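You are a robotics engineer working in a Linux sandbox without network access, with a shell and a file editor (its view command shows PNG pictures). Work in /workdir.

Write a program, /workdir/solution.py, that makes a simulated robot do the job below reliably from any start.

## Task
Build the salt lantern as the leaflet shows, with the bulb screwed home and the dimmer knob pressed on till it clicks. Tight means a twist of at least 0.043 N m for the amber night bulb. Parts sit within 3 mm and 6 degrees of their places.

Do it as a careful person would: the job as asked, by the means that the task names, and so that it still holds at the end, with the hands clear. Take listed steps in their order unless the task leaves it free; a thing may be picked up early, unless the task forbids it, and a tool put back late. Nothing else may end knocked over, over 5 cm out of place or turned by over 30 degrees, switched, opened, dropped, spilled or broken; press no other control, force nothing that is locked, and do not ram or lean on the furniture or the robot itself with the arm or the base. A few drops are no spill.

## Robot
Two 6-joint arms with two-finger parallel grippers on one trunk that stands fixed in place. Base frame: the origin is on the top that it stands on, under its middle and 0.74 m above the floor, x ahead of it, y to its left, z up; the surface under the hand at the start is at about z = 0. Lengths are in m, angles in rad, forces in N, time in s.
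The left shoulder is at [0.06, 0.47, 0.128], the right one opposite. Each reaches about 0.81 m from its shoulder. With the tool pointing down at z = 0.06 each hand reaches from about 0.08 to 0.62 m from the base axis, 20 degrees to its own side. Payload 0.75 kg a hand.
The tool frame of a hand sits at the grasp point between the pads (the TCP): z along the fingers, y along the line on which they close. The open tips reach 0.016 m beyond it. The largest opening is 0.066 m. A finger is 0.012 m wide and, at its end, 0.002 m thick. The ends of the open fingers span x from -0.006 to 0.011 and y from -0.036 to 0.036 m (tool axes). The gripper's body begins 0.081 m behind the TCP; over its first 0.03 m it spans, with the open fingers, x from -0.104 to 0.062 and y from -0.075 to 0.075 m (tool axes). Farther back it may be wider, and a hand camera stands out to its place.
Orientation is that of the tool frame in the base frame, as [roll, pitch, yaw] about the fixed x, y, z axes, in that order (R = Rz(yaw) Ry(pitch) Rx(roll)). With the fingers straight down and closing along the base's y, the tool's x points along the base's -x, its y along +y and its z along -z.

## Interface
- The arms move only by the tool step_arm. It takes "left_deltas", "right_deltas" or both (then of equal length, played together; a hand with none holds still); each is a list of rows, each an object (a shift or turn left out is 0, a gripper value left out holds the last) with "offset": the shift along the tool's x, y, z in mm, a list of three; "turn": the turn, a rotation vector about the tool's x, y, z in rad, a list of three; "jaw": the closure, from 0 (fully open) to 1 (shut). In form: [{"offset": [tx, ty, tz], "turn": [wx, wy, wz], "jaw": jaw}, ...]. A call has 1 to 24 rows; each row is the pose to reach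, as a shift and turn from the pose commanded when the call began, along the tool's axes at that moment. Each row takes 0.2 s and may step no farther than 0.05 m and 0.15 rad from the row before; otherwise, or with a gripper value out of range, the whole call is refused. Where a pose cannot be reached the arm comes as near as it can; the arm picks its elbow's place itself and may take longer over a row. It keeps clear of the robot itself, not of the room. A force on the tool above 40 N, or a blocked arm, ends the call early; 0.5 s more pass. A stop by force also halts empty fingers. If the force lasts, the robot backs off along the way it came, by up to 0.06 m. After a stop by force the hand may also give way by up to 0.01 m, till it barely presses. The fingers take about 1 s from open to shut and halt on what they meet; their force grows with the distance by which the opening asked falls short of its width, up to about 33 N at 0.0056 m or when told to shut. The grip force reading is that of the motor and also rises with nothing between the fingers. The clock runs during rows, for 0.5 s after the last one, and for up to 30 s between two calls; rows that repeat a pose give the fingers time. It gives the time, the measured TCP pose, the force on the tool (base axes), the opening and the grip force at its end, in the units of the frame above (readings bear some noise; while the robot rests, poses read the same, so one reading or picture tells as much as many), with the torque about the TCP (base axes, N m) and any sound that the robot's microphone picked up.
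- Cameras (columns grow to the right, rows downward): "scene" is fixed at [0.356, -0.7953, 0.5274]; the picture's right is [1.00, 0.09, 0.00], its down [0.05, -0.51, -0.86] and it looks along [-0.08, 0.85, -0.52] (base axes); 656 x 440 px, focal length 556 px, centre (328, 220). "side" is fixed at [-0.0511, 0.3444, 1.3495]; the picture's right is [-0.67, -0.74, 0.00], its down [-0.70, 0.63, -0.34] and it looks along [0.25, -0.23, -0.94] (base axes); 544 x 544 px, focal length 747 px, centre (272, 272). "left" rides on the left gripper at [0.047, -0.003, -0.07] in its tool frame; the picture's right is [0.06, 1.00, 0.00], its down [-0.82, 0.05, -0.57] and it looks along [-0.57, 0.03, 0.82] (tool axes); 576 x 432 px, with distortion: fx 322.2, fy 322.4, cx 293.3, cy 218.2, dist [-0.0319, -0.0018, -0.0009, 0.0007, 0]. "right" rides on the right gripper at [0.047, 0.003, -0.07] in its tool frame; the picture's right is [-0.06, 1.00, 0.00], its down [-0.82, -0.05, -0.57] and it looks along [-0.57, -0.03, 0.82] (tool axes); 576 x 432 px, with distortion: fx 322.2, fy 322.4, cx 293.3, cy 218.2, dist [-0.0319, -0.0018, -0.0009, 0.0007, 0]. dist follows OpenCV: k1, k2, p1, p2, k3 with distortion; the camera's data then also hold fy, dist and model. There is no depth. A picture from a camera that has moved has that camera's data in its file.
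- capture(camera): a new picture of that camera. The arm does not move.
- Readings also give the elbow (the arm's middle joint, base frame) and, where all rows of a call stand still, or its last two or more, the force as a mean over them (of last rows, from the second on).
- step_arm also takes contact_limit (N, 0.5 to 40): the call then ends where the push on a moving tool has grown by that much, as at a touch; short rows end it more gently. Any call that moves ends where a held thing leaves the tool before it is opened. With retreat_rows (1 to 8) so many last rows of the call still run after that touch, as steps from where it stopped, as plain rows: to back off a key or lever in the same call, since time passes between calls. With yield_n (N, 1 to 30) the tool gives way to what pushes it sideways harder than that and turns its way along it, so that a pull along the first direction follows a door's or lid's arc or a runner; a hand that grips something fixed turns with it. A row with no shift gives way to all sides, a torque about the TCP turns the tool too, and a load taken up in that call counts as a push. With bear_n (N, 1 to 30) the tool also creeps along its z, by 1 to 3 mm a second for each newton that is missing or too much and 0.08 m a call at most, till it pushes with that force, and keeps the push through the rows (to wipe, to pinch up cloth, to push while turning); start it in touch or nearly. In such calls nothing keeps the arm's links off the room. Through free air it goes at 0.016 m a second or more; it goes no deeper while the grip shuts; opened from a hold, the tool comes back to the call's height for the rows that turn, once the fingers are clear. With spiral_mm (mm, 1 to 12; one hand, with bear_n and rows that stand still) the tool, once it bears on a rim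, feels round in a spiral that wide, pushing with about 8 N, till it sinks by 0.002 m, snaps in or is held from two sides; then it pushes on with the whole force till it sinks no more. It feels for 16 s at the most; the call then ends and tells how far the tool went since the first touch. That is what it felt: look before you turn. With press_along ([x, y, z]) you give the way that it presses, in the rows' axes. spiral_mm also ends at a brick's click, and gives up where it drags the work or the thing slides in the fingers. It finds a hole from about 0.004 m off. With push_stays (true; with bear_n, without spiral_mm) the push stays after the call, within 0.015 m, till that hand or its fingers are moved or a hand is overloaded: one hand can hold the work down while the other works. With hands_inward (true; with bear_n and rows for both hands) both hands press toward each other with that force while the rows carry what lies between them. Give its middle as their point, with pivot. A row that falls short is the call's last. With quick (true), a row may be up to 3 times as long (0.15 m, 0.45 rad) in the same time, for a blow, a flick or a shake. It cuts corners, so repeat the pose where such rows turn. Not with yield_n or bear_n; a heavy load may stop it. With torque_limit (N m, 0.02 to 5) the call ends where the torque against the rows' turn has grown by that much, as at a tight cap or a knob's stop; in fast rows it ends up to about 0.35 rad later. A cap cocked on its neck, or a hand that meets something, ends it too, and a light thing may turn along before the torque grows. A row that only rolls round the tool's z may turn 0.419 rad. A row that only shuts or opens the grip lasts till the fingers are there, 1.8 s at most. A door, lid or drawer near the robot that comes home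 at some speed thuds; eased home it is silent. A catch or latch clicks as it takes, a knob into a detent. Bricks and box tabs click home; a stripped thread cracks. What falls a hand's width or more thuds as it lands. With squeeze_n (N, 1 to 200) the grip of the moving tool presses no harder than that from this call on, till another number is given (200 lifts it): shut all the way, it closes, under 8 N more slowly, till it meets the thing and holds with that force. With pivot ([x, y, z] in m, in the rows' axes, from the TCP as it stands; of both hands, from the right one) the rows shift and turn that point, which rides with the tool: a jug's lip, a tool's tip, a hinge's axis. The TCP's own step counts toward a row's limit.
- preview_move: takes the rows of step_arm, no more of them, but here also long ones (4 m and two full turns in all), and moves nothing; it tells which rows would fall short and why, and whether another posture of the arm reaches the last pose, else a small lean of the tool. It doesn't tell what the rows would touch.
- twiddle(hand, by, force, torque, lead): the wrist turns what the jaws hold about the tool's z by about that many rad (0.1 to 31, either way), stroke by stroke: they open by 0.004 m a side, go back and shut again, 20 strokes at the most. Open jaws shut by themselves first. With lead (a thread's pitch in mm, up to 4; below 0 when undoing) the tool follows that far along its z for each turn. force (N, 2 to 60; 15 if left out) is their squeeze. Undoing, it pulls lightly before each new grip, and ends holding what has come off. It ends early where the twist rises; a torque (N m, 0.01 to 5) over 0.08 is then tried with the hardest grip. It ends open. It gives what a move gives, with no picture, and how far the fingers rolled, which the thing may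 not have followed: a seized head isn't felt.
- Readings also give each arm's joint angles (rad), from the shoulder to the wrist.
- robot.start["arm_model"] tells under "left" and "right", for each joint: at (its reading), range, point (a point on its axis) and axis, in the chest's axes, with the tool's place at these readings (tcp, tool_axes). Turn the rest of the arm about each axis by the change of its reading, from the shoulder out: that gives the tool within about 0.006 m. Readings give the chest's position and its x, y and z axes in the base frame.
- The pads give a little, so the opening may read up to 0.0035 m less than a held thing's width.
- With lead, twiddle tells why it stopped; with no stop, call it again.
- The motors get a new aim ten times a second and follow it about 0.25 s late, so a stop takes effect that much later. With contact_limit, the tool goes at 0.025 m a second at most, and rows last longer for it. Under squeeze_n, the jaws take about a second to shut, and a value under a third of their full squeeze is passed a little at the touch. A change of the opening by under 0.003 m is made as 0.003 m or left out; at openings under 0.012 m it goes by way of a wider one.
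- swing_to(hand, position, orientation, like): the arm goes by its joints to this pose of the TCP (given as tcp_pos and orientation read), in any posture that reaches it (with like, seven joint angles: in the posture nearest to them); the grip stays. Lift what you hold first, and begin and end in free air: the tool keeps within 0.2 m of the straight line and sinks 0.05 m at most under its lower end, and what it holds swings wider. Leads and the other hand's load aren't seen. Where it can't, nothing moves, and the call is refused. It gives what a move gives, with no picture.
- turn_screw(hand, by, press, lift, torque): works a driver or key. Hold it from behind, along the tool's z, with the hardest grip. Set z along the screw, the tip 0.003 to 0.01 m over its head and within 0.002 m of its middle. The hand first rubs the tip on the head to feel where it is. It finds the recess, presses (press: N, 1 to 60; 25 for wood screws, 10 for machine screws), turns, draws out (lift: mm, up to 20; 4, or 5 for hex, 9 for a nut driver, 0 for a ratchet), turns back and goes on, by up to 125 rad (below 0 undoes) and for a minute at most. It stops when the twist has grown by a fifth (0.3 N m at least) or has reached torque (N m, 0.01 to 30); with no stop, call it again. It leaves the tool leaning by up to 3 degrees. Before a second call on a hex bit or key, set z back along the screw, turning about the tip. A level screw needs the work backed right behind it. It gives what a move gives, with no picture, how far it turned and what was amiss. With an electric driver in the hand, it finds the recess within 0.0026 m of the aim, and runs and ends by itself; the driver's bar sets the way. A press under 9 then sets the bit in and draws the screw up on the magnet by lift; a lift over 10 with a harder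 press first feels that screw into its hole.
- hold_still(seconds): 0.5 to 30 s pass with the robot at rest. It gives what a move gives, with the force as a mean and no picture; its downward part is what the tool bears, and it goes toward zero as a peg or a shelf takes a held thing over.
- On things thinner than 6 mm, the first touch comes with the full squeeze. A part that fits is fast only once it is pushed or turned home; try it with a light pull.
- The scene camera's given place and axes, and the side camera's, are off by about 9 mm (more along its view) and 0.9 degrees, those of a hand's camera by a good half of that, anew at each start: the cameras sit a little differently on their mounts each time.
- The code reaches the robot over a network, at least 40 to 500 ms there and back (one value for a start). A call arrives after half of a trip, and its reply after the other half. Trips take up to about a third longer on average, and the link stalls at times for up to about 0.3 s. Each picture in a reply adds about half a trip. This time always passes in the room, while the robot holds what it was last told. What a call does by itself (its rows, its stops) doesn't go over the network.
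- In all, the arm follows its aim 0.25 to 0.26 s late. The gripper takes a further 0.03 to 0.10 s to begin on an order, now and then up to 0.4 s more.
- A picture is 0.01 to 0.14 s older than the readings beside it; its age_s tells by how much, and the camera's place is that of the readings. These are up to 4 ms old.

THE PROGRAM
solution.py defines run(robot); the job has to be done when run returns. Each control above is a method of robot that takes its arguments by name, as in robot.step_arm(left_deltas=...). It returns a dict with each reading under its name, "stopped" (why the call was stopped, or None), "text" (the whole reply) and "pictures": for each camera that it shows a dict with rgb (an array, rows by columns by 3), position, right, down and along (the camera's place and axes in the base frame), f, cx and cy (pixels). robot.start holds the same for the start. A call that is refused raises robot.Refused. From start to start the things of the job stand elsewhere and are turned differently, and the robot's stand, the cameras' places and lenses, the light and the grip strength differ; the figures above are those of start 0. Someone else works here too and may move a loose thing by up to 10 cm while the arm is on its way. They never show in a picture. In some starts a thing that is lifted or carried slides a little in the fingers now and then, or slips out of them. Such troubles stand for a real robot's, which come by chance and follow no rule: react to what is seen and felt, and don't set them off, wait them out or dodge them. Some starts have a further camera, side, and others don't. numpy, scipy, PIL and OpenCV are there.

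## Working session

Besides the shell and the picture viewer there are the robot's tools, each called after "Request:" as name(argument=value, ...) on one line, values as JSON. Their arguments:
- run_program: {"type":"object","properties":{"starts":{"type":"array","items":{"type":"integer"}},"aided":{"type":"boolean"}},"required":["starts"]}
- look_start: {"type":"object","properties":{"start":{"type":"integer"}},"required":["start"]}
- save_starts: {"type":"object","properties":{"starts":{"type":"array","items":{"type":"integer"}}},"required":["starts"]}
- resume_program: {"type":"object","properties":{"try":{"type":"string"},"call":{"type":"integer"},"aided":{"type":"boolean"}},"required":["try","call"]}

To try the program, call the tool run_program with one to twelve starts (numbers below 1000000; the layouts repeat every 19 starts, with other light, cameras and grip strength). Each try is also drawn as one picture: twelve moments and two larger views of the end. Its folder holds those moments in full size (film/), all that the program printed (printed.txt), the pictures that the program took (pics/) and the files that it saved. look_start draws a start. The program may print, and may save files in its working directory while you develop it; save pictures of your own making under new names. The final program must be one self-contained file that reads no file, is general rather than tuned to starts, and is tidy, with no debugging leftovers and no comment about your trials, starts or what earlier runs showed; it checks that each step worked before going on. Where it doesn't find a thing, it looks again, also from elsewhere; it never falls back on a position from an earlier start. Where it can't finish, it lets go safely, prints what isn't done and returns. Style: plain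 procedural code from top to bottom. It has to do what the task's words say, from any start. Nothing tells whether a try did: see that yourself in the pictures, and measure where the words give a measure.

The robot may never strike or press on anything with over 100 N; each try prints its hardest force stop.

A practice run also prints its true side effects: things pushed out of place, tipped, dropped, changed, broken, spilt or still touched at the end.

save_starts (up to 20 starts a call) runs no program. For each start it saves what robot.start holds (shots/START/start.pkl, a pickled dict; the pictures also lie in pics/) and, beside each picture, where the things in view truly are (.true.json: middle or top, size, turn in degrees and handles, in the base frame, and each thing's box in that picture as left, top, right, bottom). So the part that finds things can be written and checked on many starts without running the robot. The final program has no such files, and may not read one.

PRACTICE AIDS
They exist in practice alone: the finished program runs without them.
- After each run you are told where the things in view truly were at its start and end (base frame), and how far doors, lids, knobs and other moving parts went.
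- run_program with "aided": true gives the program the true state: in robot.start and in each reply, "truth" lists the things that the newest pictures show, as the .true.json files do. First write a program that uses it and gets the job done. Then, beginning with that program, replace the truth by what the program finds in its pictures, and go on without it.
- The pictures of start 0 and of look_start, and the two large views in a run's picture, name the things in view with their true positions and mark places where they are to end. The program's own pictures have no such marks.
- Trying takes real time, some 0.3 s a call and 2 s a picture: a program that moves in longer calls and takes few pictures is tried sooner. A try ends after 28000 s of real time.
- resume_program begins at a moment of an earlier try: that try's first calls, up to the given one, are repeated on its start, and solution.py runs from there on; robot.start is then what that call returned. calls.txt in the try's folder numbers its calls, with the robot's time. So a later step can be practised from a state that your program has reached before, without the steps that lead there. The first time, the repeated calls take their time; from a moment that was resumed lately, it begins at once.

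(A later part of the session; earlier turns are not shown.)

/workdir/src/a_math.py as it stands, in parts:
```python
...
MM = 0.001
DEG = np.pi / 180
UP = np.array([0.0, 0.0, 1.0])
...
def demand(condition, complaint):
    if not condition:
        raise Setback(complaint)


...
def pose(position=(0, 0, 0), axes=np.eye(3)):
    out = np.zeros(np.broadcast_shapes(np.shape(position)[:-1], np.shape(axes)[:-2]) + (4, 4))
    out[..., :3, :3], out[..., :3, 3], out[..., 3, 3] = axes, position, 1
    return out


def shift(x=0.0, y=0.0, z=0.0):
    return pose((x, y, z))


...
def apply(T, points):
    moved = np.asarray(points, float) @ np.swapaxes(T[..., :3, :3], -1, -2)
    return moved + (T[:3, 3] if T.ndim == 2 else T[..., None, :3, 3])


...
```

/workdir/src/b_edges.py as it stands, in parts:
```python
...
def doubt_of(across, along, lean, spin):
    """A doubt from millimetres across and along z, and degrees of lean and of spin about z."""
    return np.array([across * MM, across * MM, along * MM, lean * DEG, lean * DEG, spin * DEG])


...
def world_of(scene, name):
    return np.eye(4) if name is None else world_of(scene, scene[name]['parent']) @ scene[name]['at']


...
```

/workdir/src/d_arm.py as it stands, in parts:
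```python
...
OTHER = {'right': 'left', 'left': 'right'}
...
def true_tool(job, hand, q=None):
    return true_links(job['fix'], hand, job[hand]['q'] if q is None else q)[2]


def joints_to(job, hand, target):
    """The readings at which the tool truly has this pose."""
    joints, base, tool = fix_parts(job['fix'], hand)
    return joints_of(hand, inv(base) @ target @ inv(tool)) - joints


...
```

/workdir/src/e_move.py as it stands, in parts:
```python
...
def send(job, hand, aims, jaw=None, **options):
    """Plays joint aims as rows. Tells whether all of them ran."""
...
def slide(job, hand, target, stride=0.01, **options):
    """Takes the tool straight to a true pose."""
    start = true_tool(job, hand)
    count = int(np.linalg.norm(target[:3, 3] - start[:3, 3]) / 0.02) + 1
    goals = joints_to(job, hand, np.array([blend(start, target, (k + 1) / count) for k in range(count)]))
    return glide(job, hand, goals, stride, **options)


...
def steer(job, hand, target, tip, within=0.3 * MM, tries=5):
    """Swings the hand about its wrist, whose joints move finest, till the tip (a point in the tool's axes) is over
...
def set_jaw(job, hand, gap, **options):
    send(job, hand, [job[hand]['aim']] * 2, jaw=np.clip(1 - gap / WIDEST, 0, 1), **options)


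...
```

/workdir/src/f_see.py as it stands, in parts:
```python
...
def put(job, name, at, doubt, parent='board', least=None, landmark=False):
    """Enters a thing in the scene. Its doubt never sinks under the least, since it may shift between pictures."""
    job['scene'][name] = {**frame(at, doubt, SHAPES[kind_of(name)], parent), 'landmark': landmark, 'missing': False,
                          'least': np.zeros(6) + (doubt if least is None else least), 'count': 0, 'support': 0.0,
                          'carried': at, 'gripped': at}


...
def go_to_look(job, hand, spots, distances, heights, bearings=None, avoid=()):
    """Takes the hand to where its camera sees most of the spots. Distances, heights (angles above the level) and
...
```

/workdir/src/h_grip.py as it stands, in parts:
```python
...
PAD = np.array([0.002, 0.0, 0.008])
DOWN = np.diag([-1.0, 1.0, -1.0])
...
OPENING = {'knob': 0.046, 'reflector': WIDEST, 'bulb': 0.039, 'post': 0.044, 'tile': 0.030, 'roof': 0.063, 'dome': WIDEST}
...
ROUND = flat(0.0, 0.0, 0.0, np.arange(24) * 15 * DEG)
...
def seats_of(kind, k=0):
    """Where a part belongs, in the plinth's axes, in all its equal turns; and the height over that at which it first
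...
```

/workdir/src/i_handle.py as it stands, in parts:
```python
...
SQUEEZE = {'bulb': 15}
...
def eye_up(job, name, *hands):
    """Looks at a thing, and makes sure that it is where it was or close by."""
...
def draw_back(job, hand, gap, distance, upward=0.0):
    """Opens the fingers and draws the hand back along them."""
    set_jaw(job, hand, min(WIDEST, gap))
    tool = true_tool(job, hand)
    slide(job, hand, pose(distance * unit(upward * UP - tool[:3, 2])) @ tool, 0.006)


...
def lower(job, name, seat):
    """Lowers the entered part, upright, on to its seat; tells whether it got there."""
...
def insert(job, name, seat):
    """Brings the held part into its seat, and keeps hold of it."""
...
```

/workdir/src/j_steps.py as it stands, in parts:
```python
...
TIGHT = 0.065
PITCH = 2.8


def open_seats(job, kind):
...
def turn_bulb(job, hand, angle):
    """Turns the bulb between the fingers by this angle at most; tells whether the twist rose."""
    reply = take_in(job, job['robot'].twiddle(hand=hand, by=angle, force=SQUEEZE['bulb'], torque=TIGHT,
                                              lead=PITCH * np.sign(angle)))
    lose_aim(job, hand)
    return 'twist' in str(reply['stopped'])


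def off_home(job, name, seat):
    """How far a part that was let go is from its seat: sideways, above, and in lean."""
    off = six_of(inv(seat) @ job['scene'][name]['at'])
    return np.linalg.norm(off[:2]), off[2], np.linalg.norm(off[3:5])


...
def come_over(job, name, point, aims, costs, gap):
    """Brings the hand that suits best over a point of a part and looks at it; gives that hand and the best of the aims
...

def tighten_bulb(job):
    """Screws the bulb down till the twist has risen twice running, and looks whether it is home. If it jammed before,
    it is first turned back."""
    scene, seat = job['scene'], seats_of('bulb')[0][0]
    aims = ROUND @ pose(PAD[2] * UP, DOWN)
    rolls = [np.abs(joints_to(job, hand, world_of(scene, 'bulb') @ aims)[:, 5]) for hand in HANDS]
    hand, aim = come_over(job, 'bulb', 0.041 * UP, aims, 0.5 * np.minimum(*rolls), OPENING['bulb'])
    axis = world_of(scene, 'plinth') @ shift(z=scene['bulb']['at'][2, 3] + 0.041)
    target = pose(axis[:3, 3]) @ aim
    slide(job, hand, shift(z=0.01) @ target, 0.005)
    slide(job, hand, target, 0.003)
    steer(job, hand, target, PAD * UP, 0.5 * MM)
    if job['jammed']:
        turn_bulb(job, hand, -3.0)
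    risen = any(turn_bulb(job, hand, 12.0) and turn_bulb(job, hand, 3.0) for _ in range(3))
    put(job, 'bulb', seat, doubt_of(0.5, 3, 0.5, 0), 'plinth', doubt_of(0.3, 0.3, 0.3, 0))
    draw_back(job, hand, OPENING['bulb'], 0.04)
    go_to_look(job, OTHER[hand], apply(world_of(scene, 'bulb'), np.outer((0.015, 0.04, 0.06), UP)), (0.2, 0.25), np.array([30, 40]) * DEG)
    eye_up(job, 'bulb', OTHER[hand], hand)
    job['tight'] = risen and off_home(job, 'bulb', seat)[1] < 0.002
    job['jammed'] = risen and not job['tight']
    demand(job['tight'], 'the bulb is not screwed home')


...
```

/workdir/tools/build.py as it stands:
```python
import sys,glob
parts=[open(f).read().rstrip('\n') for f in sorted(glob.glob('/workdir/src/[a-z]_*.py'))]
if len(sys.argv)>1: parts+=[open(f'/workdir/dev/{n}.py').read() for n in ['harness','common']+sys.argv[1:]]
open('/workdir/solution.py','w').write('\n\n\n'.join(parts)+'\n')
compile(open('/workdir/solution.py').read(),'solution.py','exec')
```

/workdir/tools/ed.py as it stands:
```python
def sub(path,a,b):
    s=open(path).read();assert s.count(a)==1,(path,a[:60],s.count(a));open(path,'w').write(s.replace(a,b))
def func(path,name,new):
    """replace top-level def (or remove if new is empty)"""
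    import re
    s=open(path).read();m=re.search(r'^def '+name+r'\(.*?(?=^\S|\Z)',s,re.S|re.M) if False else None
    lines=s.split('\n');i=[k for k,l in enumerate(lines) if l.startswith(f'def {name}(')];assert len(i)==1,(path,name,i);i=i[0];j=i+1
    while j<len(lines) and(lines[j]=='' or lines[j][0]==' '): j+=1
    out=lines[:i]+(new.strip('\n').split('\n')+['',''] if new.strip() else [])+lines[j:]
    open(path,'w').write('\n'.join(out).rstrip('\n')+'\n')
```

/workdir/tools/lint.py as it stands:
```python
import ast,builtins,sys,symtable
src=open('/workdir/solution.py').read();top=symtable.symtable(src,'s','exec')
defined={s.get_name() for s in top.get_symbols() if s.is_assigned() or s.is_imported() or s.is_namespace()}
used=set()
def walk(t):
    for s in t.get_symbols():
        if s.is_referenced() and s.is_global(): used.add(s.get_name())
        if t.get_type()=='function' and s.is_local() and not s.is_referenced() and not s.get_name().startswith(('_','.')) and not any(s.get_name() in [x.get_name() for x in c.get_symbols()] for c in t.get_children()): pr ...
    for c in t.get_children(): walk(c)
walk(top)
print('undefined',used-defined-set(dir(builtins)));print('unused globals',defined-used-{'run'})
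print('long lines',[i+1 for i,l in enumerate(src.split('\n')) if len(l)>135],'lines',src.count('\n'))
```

```bash
cd /workdir && python3 - <<'E'
import sys;sys.path.insert(0,'tools')
from ed import *
func('src/j_steps.py','tighten_bulb','''def roll(job, hand, angle, sink=0.0, **options):
    """Rolls the hand with its last joint till that reads this angle, and lets it sink so far meanwhile."""
    arm = job[hand]
    step = np.r_[(joints_to(job, hand, shift(z=-sink) @ true_tool(job, hand)) - arm['q'])[:5], angle - arm['q'][5]]
    return send(job, hand, np.linspace(arm['aim'], arm['aim'] + step, int(abs(step[5]) / 0.14) + 2)[1:], **options)


def run_bulb_down(job, hand, height):
    """Turns the loose bulb in strokes of the wrist, till it is nearly this much lower."""
    sink = PITCH * MM * STROKE / (2 * np.pi)
    for _ in range(min(3, int((height - 0.001) / sink))):
        roll(job, hand, -STROKE / 2)
        set_jaw(job, hand, 0.0, squeeze_n=SQUEEZE['bulb'])
        send(job, hand, [job[hand]['aim']] * 2)
        is_loose = roll(job, hand, STROKE / 2, sink, torque_limit=1.5 * TIGHT)
        set_jaw(job, hand, OPENING['bulb'])
        if not is_loose:
            break
    roll(job, hand, -STROKE / 2)


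def tighten_bulb(job):
    """Screws the bulb down till the twist has risen twice running, and looks whether it is home. If it jammed before,
    it is first turned back."""
    scene, seat = job['scene'], seats_of('bulb')[0][0]
    hand, aim = come_over(job, 'bulb', 0.041 * UP, ROUND @ pose(PAD[2] * UP, DOWN), 0.0, OPENING['bulb'])
    target = pose(apply(world_of(scene, 'plinth'), (scene['bulb']['at'][2, 3] + 0.041) * UP)) @ aim
    slide(job, hand, shift(z=0.01) @ target, 0.005)
    slide(job, hand, target, 0.003)
    steer(job, hand, target, PAD * UP, 0.5 * MM)
    if job['jammed']:
        turn_bulb(job, hand, -3.0)
    else:
        run_bulb_down(job, hand, off_home(job, 'bulb', seat)[1])
    risen = turn_bulb(job, hand, 5.0) and turn_bulb(job, hand, 1.5) and true_tool(job, hand)[2, 3] > target[2, 3] - 0.022
    put(job, 'bulb', seat, doubt_of(0.5, 3, 0.5, 0), 'plinth', doubt_of(0.3, 0.3, 0.3, 0))
    draw_back(job, hand, OPENING['bulb'], 0.04)
    spots = apply(world_of(scene, 'bulb'), np.outer((0.015, 0.04, 0.06), UP))
    go_to_look(job, OTHER[hand], spots, (0.2, 0.25), np.array([30, 40]) * DEG)
    eye_up(job, 'bulb', OTHER[hand], hand)
    job['tight'] = risen and off_home(job, 'bulb', seat)[1] < 0.002
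    job['jammed'] = risen and not job['tight']
    demand(job['tight'], 'the bulb is not screwed home')
''')
sub('src/j_steps.py',"PITCH = 2.8\n","PITCH = 2.8\nSTROKE = 3.2\n")
E
grep -n "roll" src/*.py | grep -v "^src/j_steps" | cut -c1-120; cat dev/e7.py; for s in 29 30 34 43; do grep -n "MARK step [4-6] \|MARK step 1[01] \|MARK bulb in" runs/023_start$s/log.txt | cut -c1-50; done; head -5 runs/023_start29/calls.txt; ls runs/023_start29
```

```text
src/b_edges.py:18:    out = unit(np.cross(np.roll(ring, -1, 0) - ring, UP))
src/b_edges.py:20:    for i, (a, b) in enumerate(zip(ring, np.roll(ring, -1, 0))):
src/b_edges.py:32:    return np.vstack([edge(a, b, UP, UP, step) for a, b in zip(ring, np.roll(ring, -1, 0))])
src/b_edges.py:324:def camera_guesses(scene, camera_name, view, span, roll, stray=0.0, count=5):
src/b_edges.py:325:    """Moves of a camera that lay the scene's edges on those of its picture: turns by up to span pixe
src/b_edges.py:335:    turns = np.column_stack(grid_of(steps, steps, np.linspace(-roll, roll, 2 * int(roll / (1.2 * DEG)
src/f_see.py:105:    """How far a held part may shift along and about the tool's axes. The dome can roll every way betwe
src/f_see.py:247:    far, high, bearing, roll = grid_of(distances, heights, around if bearings is None else bearings, ar
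src/f_see.py:249:    axes = spun(bearing, 2) @ spun(np.pi / 2 + high, 1) @ spun(roll, 2)
src/g_hunt.py:63:    tips = [pose(half * (1, 1, 2) - half[axis] * np.eye(3)[axis], np.roll(np.eye(3), 2 - axis, 1))
src/g_hunt.py:69:        step, roll, flip = grid_of(np.arange(-play, play, 0.003), np.arange(60) * 6 * DEG, (0, np.pi))
src/g_hunt.py:71:                 @ flat(0.0, 0.0, step, roll) @ pose(axes=spun(flip, 0)))
src/h_grip.py:169:    x, y, z, bearing, lean, roll = grid_of((0.21, 0.28, 0.35), (-0.1, 0.0, 0.1), (0.15, 0.21, 0.28), n
src/h_grip.py:172:    tools = pose(np.c_[x, y, z], spun(bearing, 2) @ spun(np.pi - lean, 1) @ spun(roll, 2))
src/i_handle.py:292:    rests = np.array([spin @ rest @ roll for rest in RESTS[kind] for spin in ROUND[::2]
src/i_handle.py:293:                      for roll in (spins_of(kind)[::3] if abs(rest[2, 2]) < 0.5 else ROUND[:1])])
DEV['stop']='post'
def screw_home(job,hand):
    seat=DEV['aimed']
    for k in range(3):
        bear_down(job,hand,3,TIP);log('depth',off_seat(job,'bulb',seat)*SIX)
    look(job,hand,OTHER[hand]);say_truth('bulb');mark(job,'pushed')
    park(job,OTHER[hand])
    for _ in range(3):
        z=true_tool(job,hand)[2,3]
        reply=take_in(job,job['robot'].twiddle(hand=hand,by=8,force=15,torque=TIGHT,lead=2.8));log('tw',(true_tool(job,hand)[2,3]-z)*1e3,state(job,hand),job[hand]['q'].round(2).tolist(),reply['text'][-500:])
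        job['robot'].capture(camera='scene');say_truth('bulb');lose_aim(job,hand)
    return True
58:[128] MARK step 4 cpu 28.18 wall 280.02
81:[170] MARK bulb in cpu 35.90 wall 381.75
84:[176] MARK step 5 cpu 36.48 wall 434.25
93:[195] MARK step 6 cpu 38.81 wall 656.92
152:[312] MARK step 10 cpu 57.34 wall 974.21
169:[344] MARK step 11 cpu 63.43 wall 1055.71
29:[72] MARK step 4 cpu 27.09 wall 181.04
31:[72] MARK step 5 cpu 27.81 wall 181.77
33:[72] MARK step 6 cpu 28.53 wall 182.53
63:[113] MARK step 10 cpu 35.12 wall 268.15
84:[156] MARK bulb in cpu 41.36 wall 368.55
87:[162] MARK step 11 cpu 41.80 wall 406.38
52:[105] MARK step 4 cpu 22.08 wall 221.38
76:[150] MARK bulb in cpu 29.37 wall 326.74
79:[156] MARK step 5 cpu 29.94 wall 376.04
87:[175] MARK step 6 cpu 31.01 wall 489.02
155:[301] MARK step 10 cpu 51.17 wall 788.66
176:[339] MARK step 11 cpu 56.78 wall 894.63
54:[108] MARK step 4 cpu 22.57 wall 238.54
78:[151] MARK bulb in cpu 29.69 wall 349.63
81:[157] MARK step 5 cpu 30.09 wall 404.08
90:[176] MARK step 6 cpu 31.18 wall 537.09
149:[294] MARK step 10 cpu 48.05 wall 911.38
166:[323] MARK step 11 cpu 52.20 wall 980.94
1 0.9 s swing_to
2 2.7 s step_arm
3 3.0 s capture
4 4.8 s step_arm
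5 5.2 s capture
calls.txt
film
film.png
log.pkl
log.txt
marks.pkl
pics
printed.txt
solution.py
```

```bash
cd /workdir && sed -i -E 's/\broll\(job, hand/roll_wrist(job, hand/' src/j_steps.py && grep -c roll_wrist src/j_steps.py && python3 tools/build.py full && python3 tools/lint.py | tail -30
```

```text
4
unused obstacles wider
unused clearances elbow
unused clearances wrist
unused raised ways
unused genexpr each
unused find_plinth at
unused find_things board
unused box_guesses lines
unused box_poses scene
unused box_poses solids
unused box_poses turns
unused any_grips tilts
unused depth_of solids
unused fixed_obstacles name
unused swept hold
unused swept balls
unused one_step_back grips
unused plan_passing seats
unused plan_passing rise
unused rim_of half
unused way_in entry
unused way_in corner
unused way_in axis
unused open_seats job
unused make_room name
unused make_room middle
unused say_truth word
undefined set()
unused globals {'copy', 'resume', 'go_on', 'os', 'sys'}
long lines [1719, 2166, 2240, 2314, 2613, 2614, 2618, 2631, 2666, 2699] lines 2720
```

Request:
run_program(starts=[29,36,30,19,20,21,25,26,27,28,32,37], aided=true)

```text
start 29: the program ran to its end; ended at 1224 s after 511 calls; force stops 0; side effects: none; picture: runs/024_start29/film.png
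truly, at the start (base frame, m): lantern plinth middle [0.289, 0.003, 0.034], turned -90.0 degrees; brass reflector middle [0.195, -0.248, 0.012], turned 176.0 degrees; grooved post middle [0.323, -0.147, 0.069], turned -90.0 degrees; grooved post middle [0.323, -0.217, 0.069], turned -90.0 degrees; grooved post middle [0.393, -0.146, 0.069], turned -90.0 degrees; grooved post middle [0.393, -0.216, 0.069], turned -90.0 degrees; salt tile middle [0.23, 0.178, 0.056], turned -90.0 degrees; salt tile middle [0.28, 0.178, 0.056], turned -90.0 degrees; salt tile middle [0.33, 0.178, 0.056], turned -90.0 degrees; salt tile middle [0.38, 0.179, 0.056], turned -90.0 degrees; lantern roof middle [0.284, 0.338, 0.026], turned -90.0 degrees; salt dome middle [0.207, -0.366, 0.027], turned 171.0 degrees; amber night bulb middle [0.103, -0.128, 0.013], turned 47.0 degrees; brass dimmer knob middle [0.389, -0.265, 0.014], turned -15.0 degrees; project board middle [0.307, 0.003, 0.011], turned -90.0 degrees; lantern leaflet middle [0.567, -0.007, 0.133], turned -90.0 degrees
truly, at the end (base frame, m): lantern plinth middle [0.289, 0.003, 0.034], turned -89.0 degrees; brass reflector middle [0.307, 0.003, 0.042], turned -92.0 degrees; grooved post middle [0.362, -0.05, 0.085], turned -89.0 degrees; grooved post middle [0.36, 0.058, 0.085], turned 1.0 degrees; grooved post middle [0.253, -0.051, 0.085], turned -180.0 degrees; grooved post middle [0.252, 0.057, 0.085], turned 91.0 degrees; salt tile middle [0.307, -0.053, 0.086], turned -179.0 degrees; salt tile middle [0.363, 0.003, 0.086], turned 91.0 degrees; salt tile middle [0.251, 0.003, 0.086], turned -90.0 degrees; salt tile middle [0.306, 0.059, 0.086], turned 0.0 degrees; lantern roof middle [0.307, 0.004, 0.144],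 turned 1.0 degrees; salt dome middle [0.307, 0.004, 0.163], turned 81.0 degrees; amber night bulb middle [0.307, 0.004, 0.078], turned 53.0 degrees; brass dimmer knob middle [0.211, 0.003, 0.044], turned -104.0 degrees
The lantern is built.

start 36: the program ran to its end; ended at 1225 s after 510 calls; force stops 0; side effects: none; picture: runs/024_start36/film.png
truly, at the start (base frame, m): lantern plinth middle [0.338, -0.05, 0.034], turned -90.0 degrees; brass reflector middle [0.214, -0.293, 0.012], turned 136.0 degrees; grooved post middle [0.371, -0.2, 0.069], turned -90.0 degrees; grooved post middle [0.371, -0.27, 0.069], turned -90.0 degrees; grooved post middle [0.441, -0.2, 0.069], turned -90.0 degrees; grooved post middle [0.441, -0.27, 0.069], turned -90.0 degrees; salt tile middle [0.281, 0.125, 0.056], turned -90.0 degrees; salt tile middle [0.331, 0.125, 0.056], turned -90.0 degrees; salt tile middle [0.381, 0.125, 0.056], turned -90.0 degrees; salt tile middle [0.431, 0.125, 0.056], turned -90.0 degrees; lantern roof middle [0.336, 0.285, 0.026], turned -90.0 degrees; salt dome middle [0.257, -0.424, 0.027], turned 95.0 degrees; amber night bulb middle [0.202, -0.168, 0.013], turned -87.0 degrees; brass dimmer knob middle [0.448, -0.382, 0.014], turned -115.0 degrees; project board middle [0.356, -0.05, 0.011], turned -90.0 degrees; lantern leaflet middle [0.617, -0.079, 0.133], turned -91.0 degrees
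truly, at the end (base frame, m): lantern plinth middle [0.339, -0.05, 0.034], turned -90.0 degrees; brass reflector middle [0.356, -0.051, 0.042], turned 77.0 degrees; grooved post middle [0.302, -0.104, 0.085], turned 179.0 degrees; grooved post middle [0.411, 0.004, 0.085], turned 0.0 degrees; grooved post middle [0.303, 0.005, 0.085], turned 90.0 degrees; grooved post middle [0.411, -0.104, 0.085], turned -90.0 degrees; salt tile middle [0.356, -0.106, 0.086], turned 180.0 degrees; salt tile middle [0.358, 0.006, 0.086], turned 0.0 degrees; salt tile middle [0.301, -0.049, 0.086], turned -90.0 degrees; lantern roof middle [0.358, -0.05, 0.144], turned 90.0 degrees; salt dome middle [0.358, -0.05, 0.163], turned 4.0 degrees; amber night bulb middle [0.357, -0.05, 0.078], turned 90.0 degrees; brass dimmer knob middle [0.261, -0.05, 0.044], turned 155.0 degrees
The lantern is built.

start 30: the program ran to its end; ended at 1308 s after 534 calls; force stops 0; side effects: none; picture: runs/024_start30/film.png
truly, at the start (base frame, m): lantern plinth middle [0.288, 0.0, 0.034], turned -90.0 degrees; brass reflector middle [0.042, -0.22, 0.006], turned -109.0 degrees; grooved post middle [0.321, -0.15, 0.069], turned -90.0 degrees; grooved post middle [0.321, -0.22, 0.069], turned -90.0 degrees; grooved post middle [0.391, -0.15, 0.069], turned -90.0 degrees; grooved post middle [0.391, -0.22, 0.069], turned -90.0 degrees; salt tile middle [0.231, 0.175, 0.056], turned -90.0 degrees; salt tile middle [0.281, 0.175, 0.056], turned -90.0 degrees; salt tile middle [0.331, 0.175, 0.056], turned -90.0 degrees; salt tile middle [0.381, 0.175, 0.056], turned -90.0 degrees; lantern roof middle [0.286, 0.335, 0.026], turned -90.0 degrees; salt dome middle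 [0.159, -0.355, 0.026], turned 132.0 degrees; amber night bulb middle [0.139, 0.091, 0.013], turned -155.0 degrees; brass dimmer knob middle [0.41, -0.381, 0.014], turned -52.0 degrees; project board middle [0.306, 0.0, 0.011], turned -90.0 degrees; lantern leaflet middle [0.564, -0.024, 0.133], turned -91.0 degrees
truly, at the end (base frame, m): lantern plinth middle [0.288, 0.001, 0.034], turned -90.0 degrees; brass reflector middle [0.306, 0.001, 0.042], turned -18.0 degrees; grooved post middle [0.252, -0.054, 0.085], turned 179.0 degrees; grooved post middle [0.36, 0.055, 0.085], turned 0.0 degrees; grooved post middle [0.252, 0.055, 0.085], turned 90.0 degrees; grooved post middle [0.36, -0.053, 0.085], turned -90.0 degrees; salt tile middle [0.306, -0.055, 0.086], turned -179.0 degrees; salt tile middle [0.305, 0.058, 0.086], turned 0.0 degrees; salt tile middle [0.25, 0.001, 0.086], turned -90.0 degrees; salt tile middle [0.362, 0.002, 0.086], turned 90.0 degrees; lantern roof middle [0.305, 0.001, 0.144], turned 0.0 degrees; salt dome middle [0.306, 0.001, 0.163], turned -93.0 degrees; amber night bulb middle [0.306, 0.001, 0.078], turned -140.0 degrees; brass dimmer knob middle [0.21, 0.0, 0.044], turned -139.0 degrees
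The lantern is built.

start 19: the program ran to its end; ended at 1188 s after 507 calls; force stops 0; side effects: none; picture: runs/024_start19/film.png
truly, at the start (base frame, m): lantern plinth middle [0.332, 0.027, 0.034], turned -90.0 degrees; brass reflector middle [0.2, -0.252, 0.011], turned 133.0 degrees; grooved post middle [0.364, -0.124, 0.069], turned -90.0 degrees; grooved post middle [0.363, -0.194, 0.069], turned -90.0 degrees; grooved post middle [0.434, -0.124, 0.069], turned -90.0 degrees; grooved post middle [0.433, -0.194, 0.069], turned -90.0 degrees; salt tile middle [0.276, 0.202, 0.056], turned -90.0 degrees; salt tile middle [0.326, 0.202, 0.056], turned -90.0 degrees; salt tile middle [0.376, 0.201, 0.056], turned -90.0 degrees; salt tile middle [0.426, 0.201, 0.056], turned -90.0 degrees; lantern roof middle [0.332, 0.362, 0.026], turned -90.0 degrees; salt dome middle [0.24, -0.346, 0.027], turned 77.0 degrees; amber night bulb middle [0.383, -0.273, 0.019], turned 68.0 degrees; brass dimmer knob middle [0.458, -0.324, 0.014], turned 37.0 degrees; project board middle [0.35, 0.026, 0.011], turned -90.0 degrees; lantern leaflet middle [0.614, 0.08, 0.133], turned -92.0 degrees
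truly, at the end (base frame, m): lantern plinth middle [0.331, 0.028, 0.034], turned -90.0 degrees; brass reflector middle [0.349, 0.028, 0.042], turned 45.0 degrees; grooved post middle [0.295, 0.082, 0.085], turned 90.0 degrees; grooved post middle [0.403, 0.082, 0.085], turned 0.0 degrees; grooved post middle [0.295, -0.026, 0.085], turned -179.0 degrees; grooved post middle [0.403, -0.026, 0.085], turned -90.0 degrees; salt tile middle [0.405, 0.029, 0.086], turned -90.0 degrees; salt tile middle [0.35, -0.028, 0.086], turned 0.0 degrees; salt tile middle [0.348, 0.085, 0.086], turned 0.0 degrees; salt tile middle [0.292, 0.029, 0.086], turned 90.0 degrees; lantern roof middle [0.349, 0.029, 0.144], turned 0.0 degrees; salt dome middle [0.349, 0.029, 0.163], turned -14.0 degrees; amber night bulb middle [0.349, 0.028, 0.078], turned 32.0 degrees; brass dimmer knob middle [0.253, 0.028, 0.044], turned -54.0 degrees
The lantern is built.

start 20: the program ran to its end; ended at 1134 s after 462 calls; force stops 0; side effects: none; picture: runs/024_start20/film.png
truly, at the start (base frame, m): lantern plinth middle [0.304, 0.041, 0.034], turned 12.0 degrees; brass reflector middle [0.218, -0.157, 0.012], turned -29.0 degrees; grooved post middle [0.371, -0.1, 0.069], turned -90.0 degrees; grooved post middle [0.371, -0.17, 0.069], turned -90.0 degrees; grooved post middle [0.441, -0.1, 0.069], turned -90.0 degrees; grooved post middle [0.441, -0.17, 0.069], turned -90.0 degrees; salt tile middle [0.281, 0.225, 0.056], turned -90.0 degrees; salt tile middle [0.331, 0.225, 0.056], turned -90.0 degrees; salt tile middle [0.381, 0.225, 0.056], turned -90.0 degrees; salt tile middle [0.431, 0.225, 0.056], turned -90.0 degrees; lantern roof middle [0.336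, 0.385, 0.026], turned -90.0 degrees; salt dome middle [0.237, -0.296, 0.027], turned -46.0 degrees; amber night bulb middle [0.434, -0.283, 0.019], turned 44.0 degrees; brass dimmer knob middle [0.488, -0.254, 0.014], turned -160.0 degrees; project board middle [0.356, 0.05, 0.011], turned -90.0 degrees; lantern leaflet middle [0.618, 0.028, 0.133], turned -90.0 degrees
truly, at the end (base frame, m): lantern plinth middle [0.303, 0.042, 0.034], turned 12.0 degrees; brass reflector middle [0.3, 0.06, 0.042], turned -62.0 degrees; grooved post middle [0.342, 0.124, 0.085], turned 12.0 degrees; grooved post middle [0.236, 0.101, 0.085], turned 102.0 degrees; grooved post middle [0.363, 0.018, 0.085], turned -78.0 degrees; grooved post middle [0.258, -0.004, 0.085], turned -168.0 degrees; salt tile middle [0.191, 0.255, 0.01], turned -96.0 degrees; salt tile middle [0.331, 0.225, 0.056], turned -90.0 degrees; salt tile middle [0.311, 0.005, 0.086], turned 11.0 degrees; salt tile middle [0.355, 0.072, 0.086], turned 101.0 degrees; lantern roof middle [0.336, 0.385, 0.026], turned -90.0 degrees; salt dome middle [0.237, -0.296, 0.027], turned -46.0 degrees; amber night bulb middle [0.3, 0.059, 0.078], turned -98.0 degrees; brass dimmer knob middle [0.32, -0.035, 0.044], turned -45.0 degrees
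Setback: the reflector slipped out of the fingers.
Setback: the tile slipped out of the fingers.
Setback: the tile seems to lie where the hands cannot take it.
Setback: the tile seems to lie where the hands cannot take it.
Setback: the tile seems to lie where the hands cannot take it.
Setback: the tile seems to lie where the hands cannot take it.
Setback: the tile seems to lie where the hands cannot take it.
Setback: the tile seems to lie where the hands cannot take it.
Setback: the tile seems to lie where the hands cannot take it.
Setback: the tile seems to lie where the hands cannot take it.
Not done: tile, tile, roof, dome.

start 21: the program ran to its end; ended at 1340 s after 564 calls; force stops 0; side effects: none; picture: runs/024_start21/film.png
truly, at the start (base frame, m): lantern plinth middle [0.34, -0.007, 0.034], turned 100.0 degrees; brass reflector middle [0.216, -0.237, 0.012], turned -37.0 degrees; grooved post middle [0.361, -0.15, 0.069], turned -90.0 degrees; grooved post middle [0.362, -0.22, 0.069], turned -90.0 degrees; grooved post middle [0.431, -0.149, 0.069], turned -90.0 degrees; grooved post middle [0.432, -0.219, 0.069], turned -90.0 degrees; salt tile middle [0.269, 0.174, 0.056], turned -90.0 degrees; salt tile middle [0.319, 0.175, 0.056], turned -90.0 degrees; salt tile middle [0.369, 0.175, 0.056], turned -90.0 degrees; salt tile middle [0.419, 0.176, 0.056], turned -90.0 degrees; lantern roof middle [0.323, 0.335, 0.026], turned -90.0 degrees; salt dome middle [0.258, -0.323, 0.027], turned -63.0 degrees; amber night bulb middle [0.482, -0.254, 0.019], turned -106.0 degrees; brass dimmer knob middle [0.394, -0.278, 0.014], turned 101.0 degrees; project board middle [0.345, 0.0, 0.011], turned -90.0 degrees; lantern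 leaflet middle [0.623, 0.023, 0.133], turned -90.0 degrees
truly, at the end (base frame, m): lantern plinth middle [0.341, -0.008, 0.034], turned 100.0 degrees; brass reflector middle [0.322, -0.012, 0.042], turned 60.0 degrees; grooved post middle [0.278, -0.074, 0.085], turned -170.0 degrees; grooved post middle [0.367, 0.051, 0.085], turned 9.0 degrees; grooved post middle [0.261, 0.033, 0.085], turned 100.0 degrees; grooved post middle [0.385, -0.056, 0.085], turned -81.0 degrees; salt tile middle [0.378, -0.003, 0.086], turned -81.0 degrees; salt tile middle [0.331, -0.067, 0.086], turned -169.0 degrees; salt tile middle [0.313, 0.045, 0.086], turned 10.0 degrees; salt tile middle [0.268, -0.02, 0.086], turned -81.0 degrees; lantern roof middle [0.324, -0.012, 0.144], turned 9.0 degrees; salt dome middle [0.323, -0.011, 0.163], turned 142.0 degrees; amber night bulb middle [0.323, -0.011, 0.078], turned 20.0 degrees; brass dimmer knob middle [0.417, 0.005, 0.044], turned 65.0 degrees
The lantern is built.

start 25: the program ran to its end; ended at 1370 s after 553 calls; force stops 0; side effects: none; picture: runs/024_start25/film.png
truly, at the start (base frame, m): lantern plinth middle [0.332, 0.053, 0.034], turned -91.0 degrees; brass reflector middle [0.216, -0.159, 0.012], turned 176.0 degrees; grooved post middle [0.363, -0.097, 0.069], turned -91.0 degrees; grooved post middle [0.362, -0.167, 0.069], turned -91.0 degrees; grooved post middle [0.433, -0.098, 0.069], turned -91.0 degrees; grooved post middle [0.432, -0.168, 0.069], turned -91.0 degrees; salt tile middle [0.278, 0.229, 0.056], turned -91.0 degrees; salt tile middle [0.328, 0.228, 0.056], turned -91.0 degrees; salt tile middle [0.378, 0.228, 0.056], turned -91.0 degrees; salt tile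 middle [0.428, 0.227, 0.056], turned -91.0 degrees; lantern roof middle [0.335, 0.388, 0.026], turned -91.0 degrees; salt dome middle [0.195, -0.256, 0.025], turned 61.0 degrees; amber night bulb middle [0.418, -0.353, 0.019], turned -142.0 degrees; brass dimmer knob middle [0.372, -0.336, 0.014], turned 54.0 degrees; project board middle [0.35, 0.053, 0.011], turned -91.0 degrees; lantern leaflet middle [0.616, 0.064, 0.133], turned -92.0 degrees
truly, at the end (base frame, m): lantern plinth middle [0.331, 0.055, 0.034], turned -90.0 degrees; brass reflector middle [0.349, 0.055, 0.042], turned -172.0 degrees; grooved post middle [0.404, 0.109, 0.085], turned 0.0 degrees; grooved post middle [0.296, 0.11, 0.085], turned 90.0 degrees; grooved post middle [0.403, 0.001, 0.085], turned -90.0 degrees; grooved post middle [0.295, 0.002, 0.085], turned 180.0 degrees; salt tile middle [0.349, 0.0, 0.086], turned 180.0 degrees; salt tile middle [0.405, 0.055, 0.086], turned 89.0 degrees; salt tile middle [0.293, 0.056, 0.086], turned 90.0 degrees; salt tile middle [0.351, 0.112, 0.086], turned 0.0 degrees; lantern roof middle [0.35, 0.056, 0.144], turned 90.0 degrees; salt dome middle [0.351, 0.056, 0.163], turned -79.0 degrees; brass dimmer knob middle [0.253, 0.056, 0.044], turned -126.0 degrees; tray middle [0.306, -0.8, 0.018], turned -90.0 degrees
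Setback: the reflector slipped out of the fingers.
Setback: the roof slipped out of the fingers.
The lantern is built.

start 26: the program ran to its end; ended at 1274 s after 537 calls; force stops 0; side effects: none; picture: runs/024_start26/film.png
truly, at the start (base frame, m): lantern plinth middle [0.255, 0.133, 0.034], turned 90.0 degrees; brass reflector middle [0.172, -0.143, 0.012], turned 84.0 degrees; grooved post middle [0.321, -0.05, 0.069], turned -90.0 degrees; grooved post middle [0.321, -0.12, 0.069], turned -90.0 degrees; grooved post middle [0.391, -0.05, 0.069], turned -90.0 degrees; grooved post middle [0.391, -0.12, 0.069], turned -90.0 degrees; salt tile middle [0.231, 0.275, 0.056], turned -90.0 degrees; salt tile middle [0.281, 0.275, 0.056], turned -90.0 degrees; salt tile middle [0.331, 0.275, 0.056], turned -90.0 degrees; salt tile middle [0.381, 0.275, 0.056], turned -90.0 degrees; lantern roof middle [0.286, 0.435, 0.026], turned -90.0 degrees; salt dome middle [0.21, -0.28, 0.027], turned -162.0 degrees; amber night bulb middle [0.359, -0.288, 0.019], turned -175.0 degrees; brass dimmer knob middle [0.179, -0.058, 0.014], turned -143.0 degrees; lantern leaflet middle [0.563, 0.184, 0.133], turned -89.0 degrees; project board middle [0.306, 0.1, 0.011], turned -90.0 degrees
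truly, at the end (base frame, m): lantern plinth middle [0.254, 0.132, 0.034], turned 90.0 degrees; brass reflector middle [0.236, 0.132, 0.042], turned 176.0 degrees; grooved post middle [0.291, 0.186, 0.085], turned 0.0 degrees; grooved post middle [0.182, 0.078, 0.085], turned -180.0 degrees; grooved post middle [0.182, 0.186, 0.085], turned 89.0 degrees; grooved post middle [0.291, 0.078, 0.085], turned -90.0 degrees; salt tile middle [0.237, 0.188, 0.086], turned 0.0 degrees; salt tile middle [0.236, 0.076, 0.086], turned 180.0 degrees; salt tile middle [0.293, 0.131, 0.086], turned -90.0 degrees; salt tile middle [0.181, 0.132, 0.086], turned -90.0 degrees; lantern roof middle [0.237, 0.132, 0.144], turned 0.0 degrees; salt dome middle [0.236, 0.132, 0.163], turned 35.0 degrees; amber night bulb middle [0.236, 0.132, 0.078], turned -144.0 degrees; brass dimmer knob middle [0.332, 0.132, 0.044], turned -58.0 degrees; lantern leaflet middle [0.563, 0.184, 0.133], turned -89.0 degrees; tray middle [0.256, -0.75, 0.018], turned -90.0 degrees
The lantern is built.

start 27: the program ran to its end; ended at 1290 s after 559 calls; force stops 0; side effects: none; picture: runs/024_start27/film.png
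truly, at the start (base frame, m): lantern plinth middle [0.331, -0.048, 0.034], turned -112.0 degrees; brass reflector middle [0.107, -0.251, 0.006], turned 134.0 degrees; grooved post middle [0.371, -0.2, 0.069], turned -90.0 degrees; grooved post middle [0.371, -0.269, 0.069], turned -90.0 degrees; grooved post middle [0.441, -0.2, 0.069], turned -90.0 degrees; grooved post middle [0.441, -0.269, 0.069], turned -90.0 degrees; salt tile middle [0.281, 0.125, 0.056], turned -90.0 degrees; salt tile middle [0.331, 0.125, 0.056], turned -90.0 degrees; salt tile middle [0.381, 0.125, 0.056], turned -90.0 degrees; salt tile middle [0.431, 0.125, 0.056], turned -90.0 degrees; lantern roof middle [0.336, 0.285, 0.026], turned -90.0 degrees; salt dome middle [0.222, -0.399, 0.027], turned -175.0 degrees; amber night bulb middle [0.314, -0.3, 0.019], turned -28.0 degrees; brass dimmer knob middle [0.355, -0.377, 0.014], turned -175.0 degrees; project board middle [0.356, -0.049, 0.011], turned -90.0 degrees; lantern leaflet middle [0.621, -0.09, 0.133], turned -90.0 degrees
truly, at the end (base frame, m): lantern plinth middle [0.332, -0.05, 0.034], turned -113.0 degrees; brass reflector middle [0.348, -0.057, 0.042], turned 21.0 degrees; grooved post middle [0.32, 0.014, 0.085], turned 67.0 degrees; grooved post middle [0.377, -0.128, 0.085], turned -113.0 degrees; grooved post middle [0.419, -0.028, 0.085], turned -23.0 degrees; grooved post middle [0.278, -0.085, 0.085], turned 157.0 degrees; salt tile middle [0.327, -0.108, 0.086], turned 156.0 degrees; salt tile middle [0.4, -0.079, 0.086], turned -112.0 degrees; salt tile middle [0.296, -0.035, 0.086], turned 67.0 degrees; salt tile middle [0.37, -0.004, 0.086], turned -23.0 degrees; lantern roof middle [0.349, -0.056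, 0.144], turned 157.0 degrees; salt dome middle [0.349, -0.057, 0.163], turned 71.0 degrees; amber night bulb middle [0.348, -0.057, 0.078], turned -2.0 degrees; brass dimmer knob middle [0.26, -0.019, 0.044], turned 73.0 degrees
Setback: the bulb is not screwed home.
The lantern is built.

start 28: the program ran to its end; ended at 1625 s after 600 calls; force stops 0; side effects: none; picture: runs/024_start28/film.png
truly, at the start (base frame, m): lantern plinth middle [0.264, 0.01, 0.034], turned 178.0 degrees; brass reflector middle [0.165, -0.271, 0.011], turned -177.0 degrees; grooved post middle [0.322, -0.14, 0.069], turned -90.0 degrees; grooved post middle [0.323, -0.21, 0.069], turned -90.0 degrees; grooved post middle [0.392, -0.139, 0.069], turned -90.0 degrees; grooved post middle [0.393, -0.209, 0.069], turned -90.0 degrees; salt tile middle [0.231, 0.185, 0.056], turned -90.0 degrees; salt tile middle [0.281, 0.185, 0.056], turned -90.0 degrees; salt tile middle [0.331, 0.185, 0.056], turned -90.0 degrees; salt tile middle [0.381, 0.186, 0.056], turned -90.0 degrees; lantern roof middle [0.285, 0.345, 0.026], turned -90.0 degrees; salt dome middle [0.201, -0.365, 0.027], turned 8.0 degrees; amber night bulb middle [0.177, -0.175, 0.019], turned -162.0 degrees; brass dimmer knob middle [0.261, -0.297, 0.014], turned 6.0 degrees; project board middle [0.307, 0.01, 0.011], turned -90.0 degrees; lantern leaflet middle [0.562, -0.021, 0.133], turned -90.0 degrees
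truly, at the end (base frame, m): lantern plinth middle [0.263, 0.012, 0.034], turned 177.0 degrees; brass reflector middle [0.262, -0.006, 0.042], turned 1.0 degrees; grooved post middle [0.314, -0.063, 0.085], turned -93.0 degrees; grooved post middle [0.21, 0.051, 0.085], turned 87.0 degrees; grooved post middle [0.319, 0.046, 0.085], turned -3.0 degrees; grooved post middle [0.206, -0.057, 0.085], turned 178.0 degrees; salt tile middle [0.26, -0.062, 0.086], turned 177.0 degrees; salt tile middle [0.206, -0.003, 0.086], turned -92.0 degrees; salt tile middle [0.264, 0.051, 0.086], turned -3.0 degrees; salt tile middle [0.319, -0.009, 0.086], turned 88.0 degrees; lantern roof middle [0.263, -0.006, 0.144], turned 88.0 degrees; salt dome middle [0.262, -0.005, 0.163], turned -176.0 degrees; amber night bulb middle [0.262, -0.006, 0.078], turned -54.0 degrees; brass dimmer knob middle [0.267, 0.09, 0.044], turned -102.0 degrees
Setback: the tile has swung in the fingers.
The lantern is built.

start 32: the program ran to its end; ended at 1187 s after 542 calls; force stops 0; side effects: none; picture: runs/024_start32/film.png
truly, at the start (base frame, m): lantern plinth middle [0.329, 0.079, 0.034], turned 96.0 degrees; brass reflector middle [0.111, -0.101, 0.006], turned -58.0 degrees; grooved post middle [0.323, -0.043, 0.069], turned -90.0 degrees; grooved post middle [0.323, -0.113, 0.069], turned -90.0 degrees; grooved post middle [0.393, -0.043, 0.069], turned -90.0 degrees; grooved post middle [0.393, -0.113, 0.069], turned -90.0 degrees; salt tile middle [0.234, 0.283, 0.056], turned -90.0 degrees; salt tile middle [0.284, 0.283, 0.056], turned -90.0 degrees; salt tile middle [0.334, 0.282, 0.056], turned -90.0 degrees; salt tile middle [0.384, 0.282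, 0.056], turned -90.0 degrees; lantern roof middle [0.289, 0.443, 0.026], turned -90.0 degrees; salt dome middle [0.218, -0.176, 0.027], turned 164.0 degrees; amber night bulb middle [0.235, -0.294, 0.019], turned 52.0 degrees; brass dimmer knob middle [0.443, -0.249, 0.014], turned 52.0 degrees; project board middle [0.308, 0.107, 0.011], turned -90.0 degrees; lantern leaflet middle [0.561, 0.1, 0.133], turned -90.0 degrees
truly, at the end (base frame, m): lantern plinth middle [0.328, 0.08, 0.034], turned 95.0 degrees; brass reflector middle [0.31, 0.078, 0.042], turned 55.0 degrees; grooved post middle [0.36, 0.137, 0.085], turned 5.0 degrees; grooved post middle [0.261, 0.019, 0.085], turned -175.0 degrees; grooved post middle [0.252, 0.127, 0.085], turned 95.0 degrees; grooved post middle [0.369, 0.029, 0.085], turned -85.0 degrees; salt tile middle [0.316, 0.021, 0.086], turned -175.0 degrees; salt tile middle [0.255, 0.074, 0.086], turned 94.0 degrees; salt tile middle [0.367, 0.083, 0.086], turned -86.0 degrees; salt tile middle [0.306, 0.134, 0.086], turned 6.0 degrees; lantern roof middle [0.31, 0.077, 0.144], turned 5.0 degrees; salt dome middle [0.311, 0.077, 0.163], turned -73.0 degrees; amber night bulb middle [0.311, 0.078, 0.078], turned -137.0 degrees; brass dimmer knob middle [0.406, 0.086, 0.044], turned -158.0 degrees; tray middle [0.256, -0.75, 0.018], turned -90.0 degrees; project board middle [0.309, 0.107, 0.011], turned -90.0 degrees
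Setback: the knob is out of reach.
Setback: the dome slipped out of the fingers.
The lantern is built.

start 37: the program ran to its end; ended at 1145 s after 518 calls; force stops 0; side effects: none; picture: runs/024_start37/film.png
truly, at the start (base frame, m): lantern plinth middle [0.252, 0.121, 0.034], turned 95.0 degrees; brass reflector middle [0.202, -0.126, 0.012], turned -172.0 degrees; grooved post middle [0.321, -0.05, 0.069], turned -90.0 degrees; grooved post middle [0.321, -0.12, 0.069], turned -90.0 degrees; grooved post middle [0.391, -0.05, 0.069], turned -90.0 degrees; grooved post middle [0.391, -0.12, 0.069], turned -90.0 degrees; salt tile middle [0.231, 0.275, 0.056], turned -90.0 degrees; salt tile middle [0.281, 0.275, 0.056], turned -90.0 degrees; salt tile middle [0.331, 0.275, 0.056], turned -90.0 degrees; salt tile middle [0.381, 0.275, 0.056], turned -90.0 degrees; lantern roof middle [0.286, 0.435, 0.026], turned -90.0 degrees; salt dome middle [0.202, -0.222, 0.027], turned -132.0 degrees; amber night bulb middle [0.352, -0.218, 0.019], turned -90.0 degrees; brass dimmer knob middle [0.32, -0.169, 0.014], turned 109.0 degrees; project board middle [0.306, 0.1, 0.011], turned -90.0 degrees; lantern leaflet middle [0.564, 0.089, 0.133], turned -89.0 degrees
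truly, at the end (base frame, m): lantern plinth middle [0.251, 0.122, 0.034], turned 95.0 degrees; brass reflector middle [0.233, 0.12, 0.042], turned -77.0 degrees; grooved post middle [0.282, 0.179, 0.085], turned 5.0 degrees; grooved post middle [0.183, 0.062, 0.085], turned -175.0 degrees; grooved post middle [0.175, 0.17, 0.085], turned 95.0 degrees; grooved post middle [0.292, 0.071, 0.085], turned -85.0 degrees; salt tile middle [0.228, 0.177, 0.086], turned 5.0 degrees; salt tile middle [0.288, 0.126, 0.086], turned -85.0 degrees; salt tile middle [0.239, 0.064, 0.086], turned -175.0 degrees; salt tile middle [0.177, 0.117, 0.086], turned -86.0 degrees; lantern roof middle [0.233, 0.121, 0.144], turned 5.0 degrees; salt dome middle [0.232, 0.12, 0.163], turned 143.0 degrees; amber night bulb middle [0.233, 0.12, 0.078], turned -153.0 degrees; brass dimmer knob middle [0.329, 0.129, 0.044], turned 41.0 degrees; tray middle [0.256, -0.75, 0.018], turned -90.0 degrees; pillow mist middle [0.086, -0.72, 0.046], turned -90.0 degrees
The lantern is built.
```

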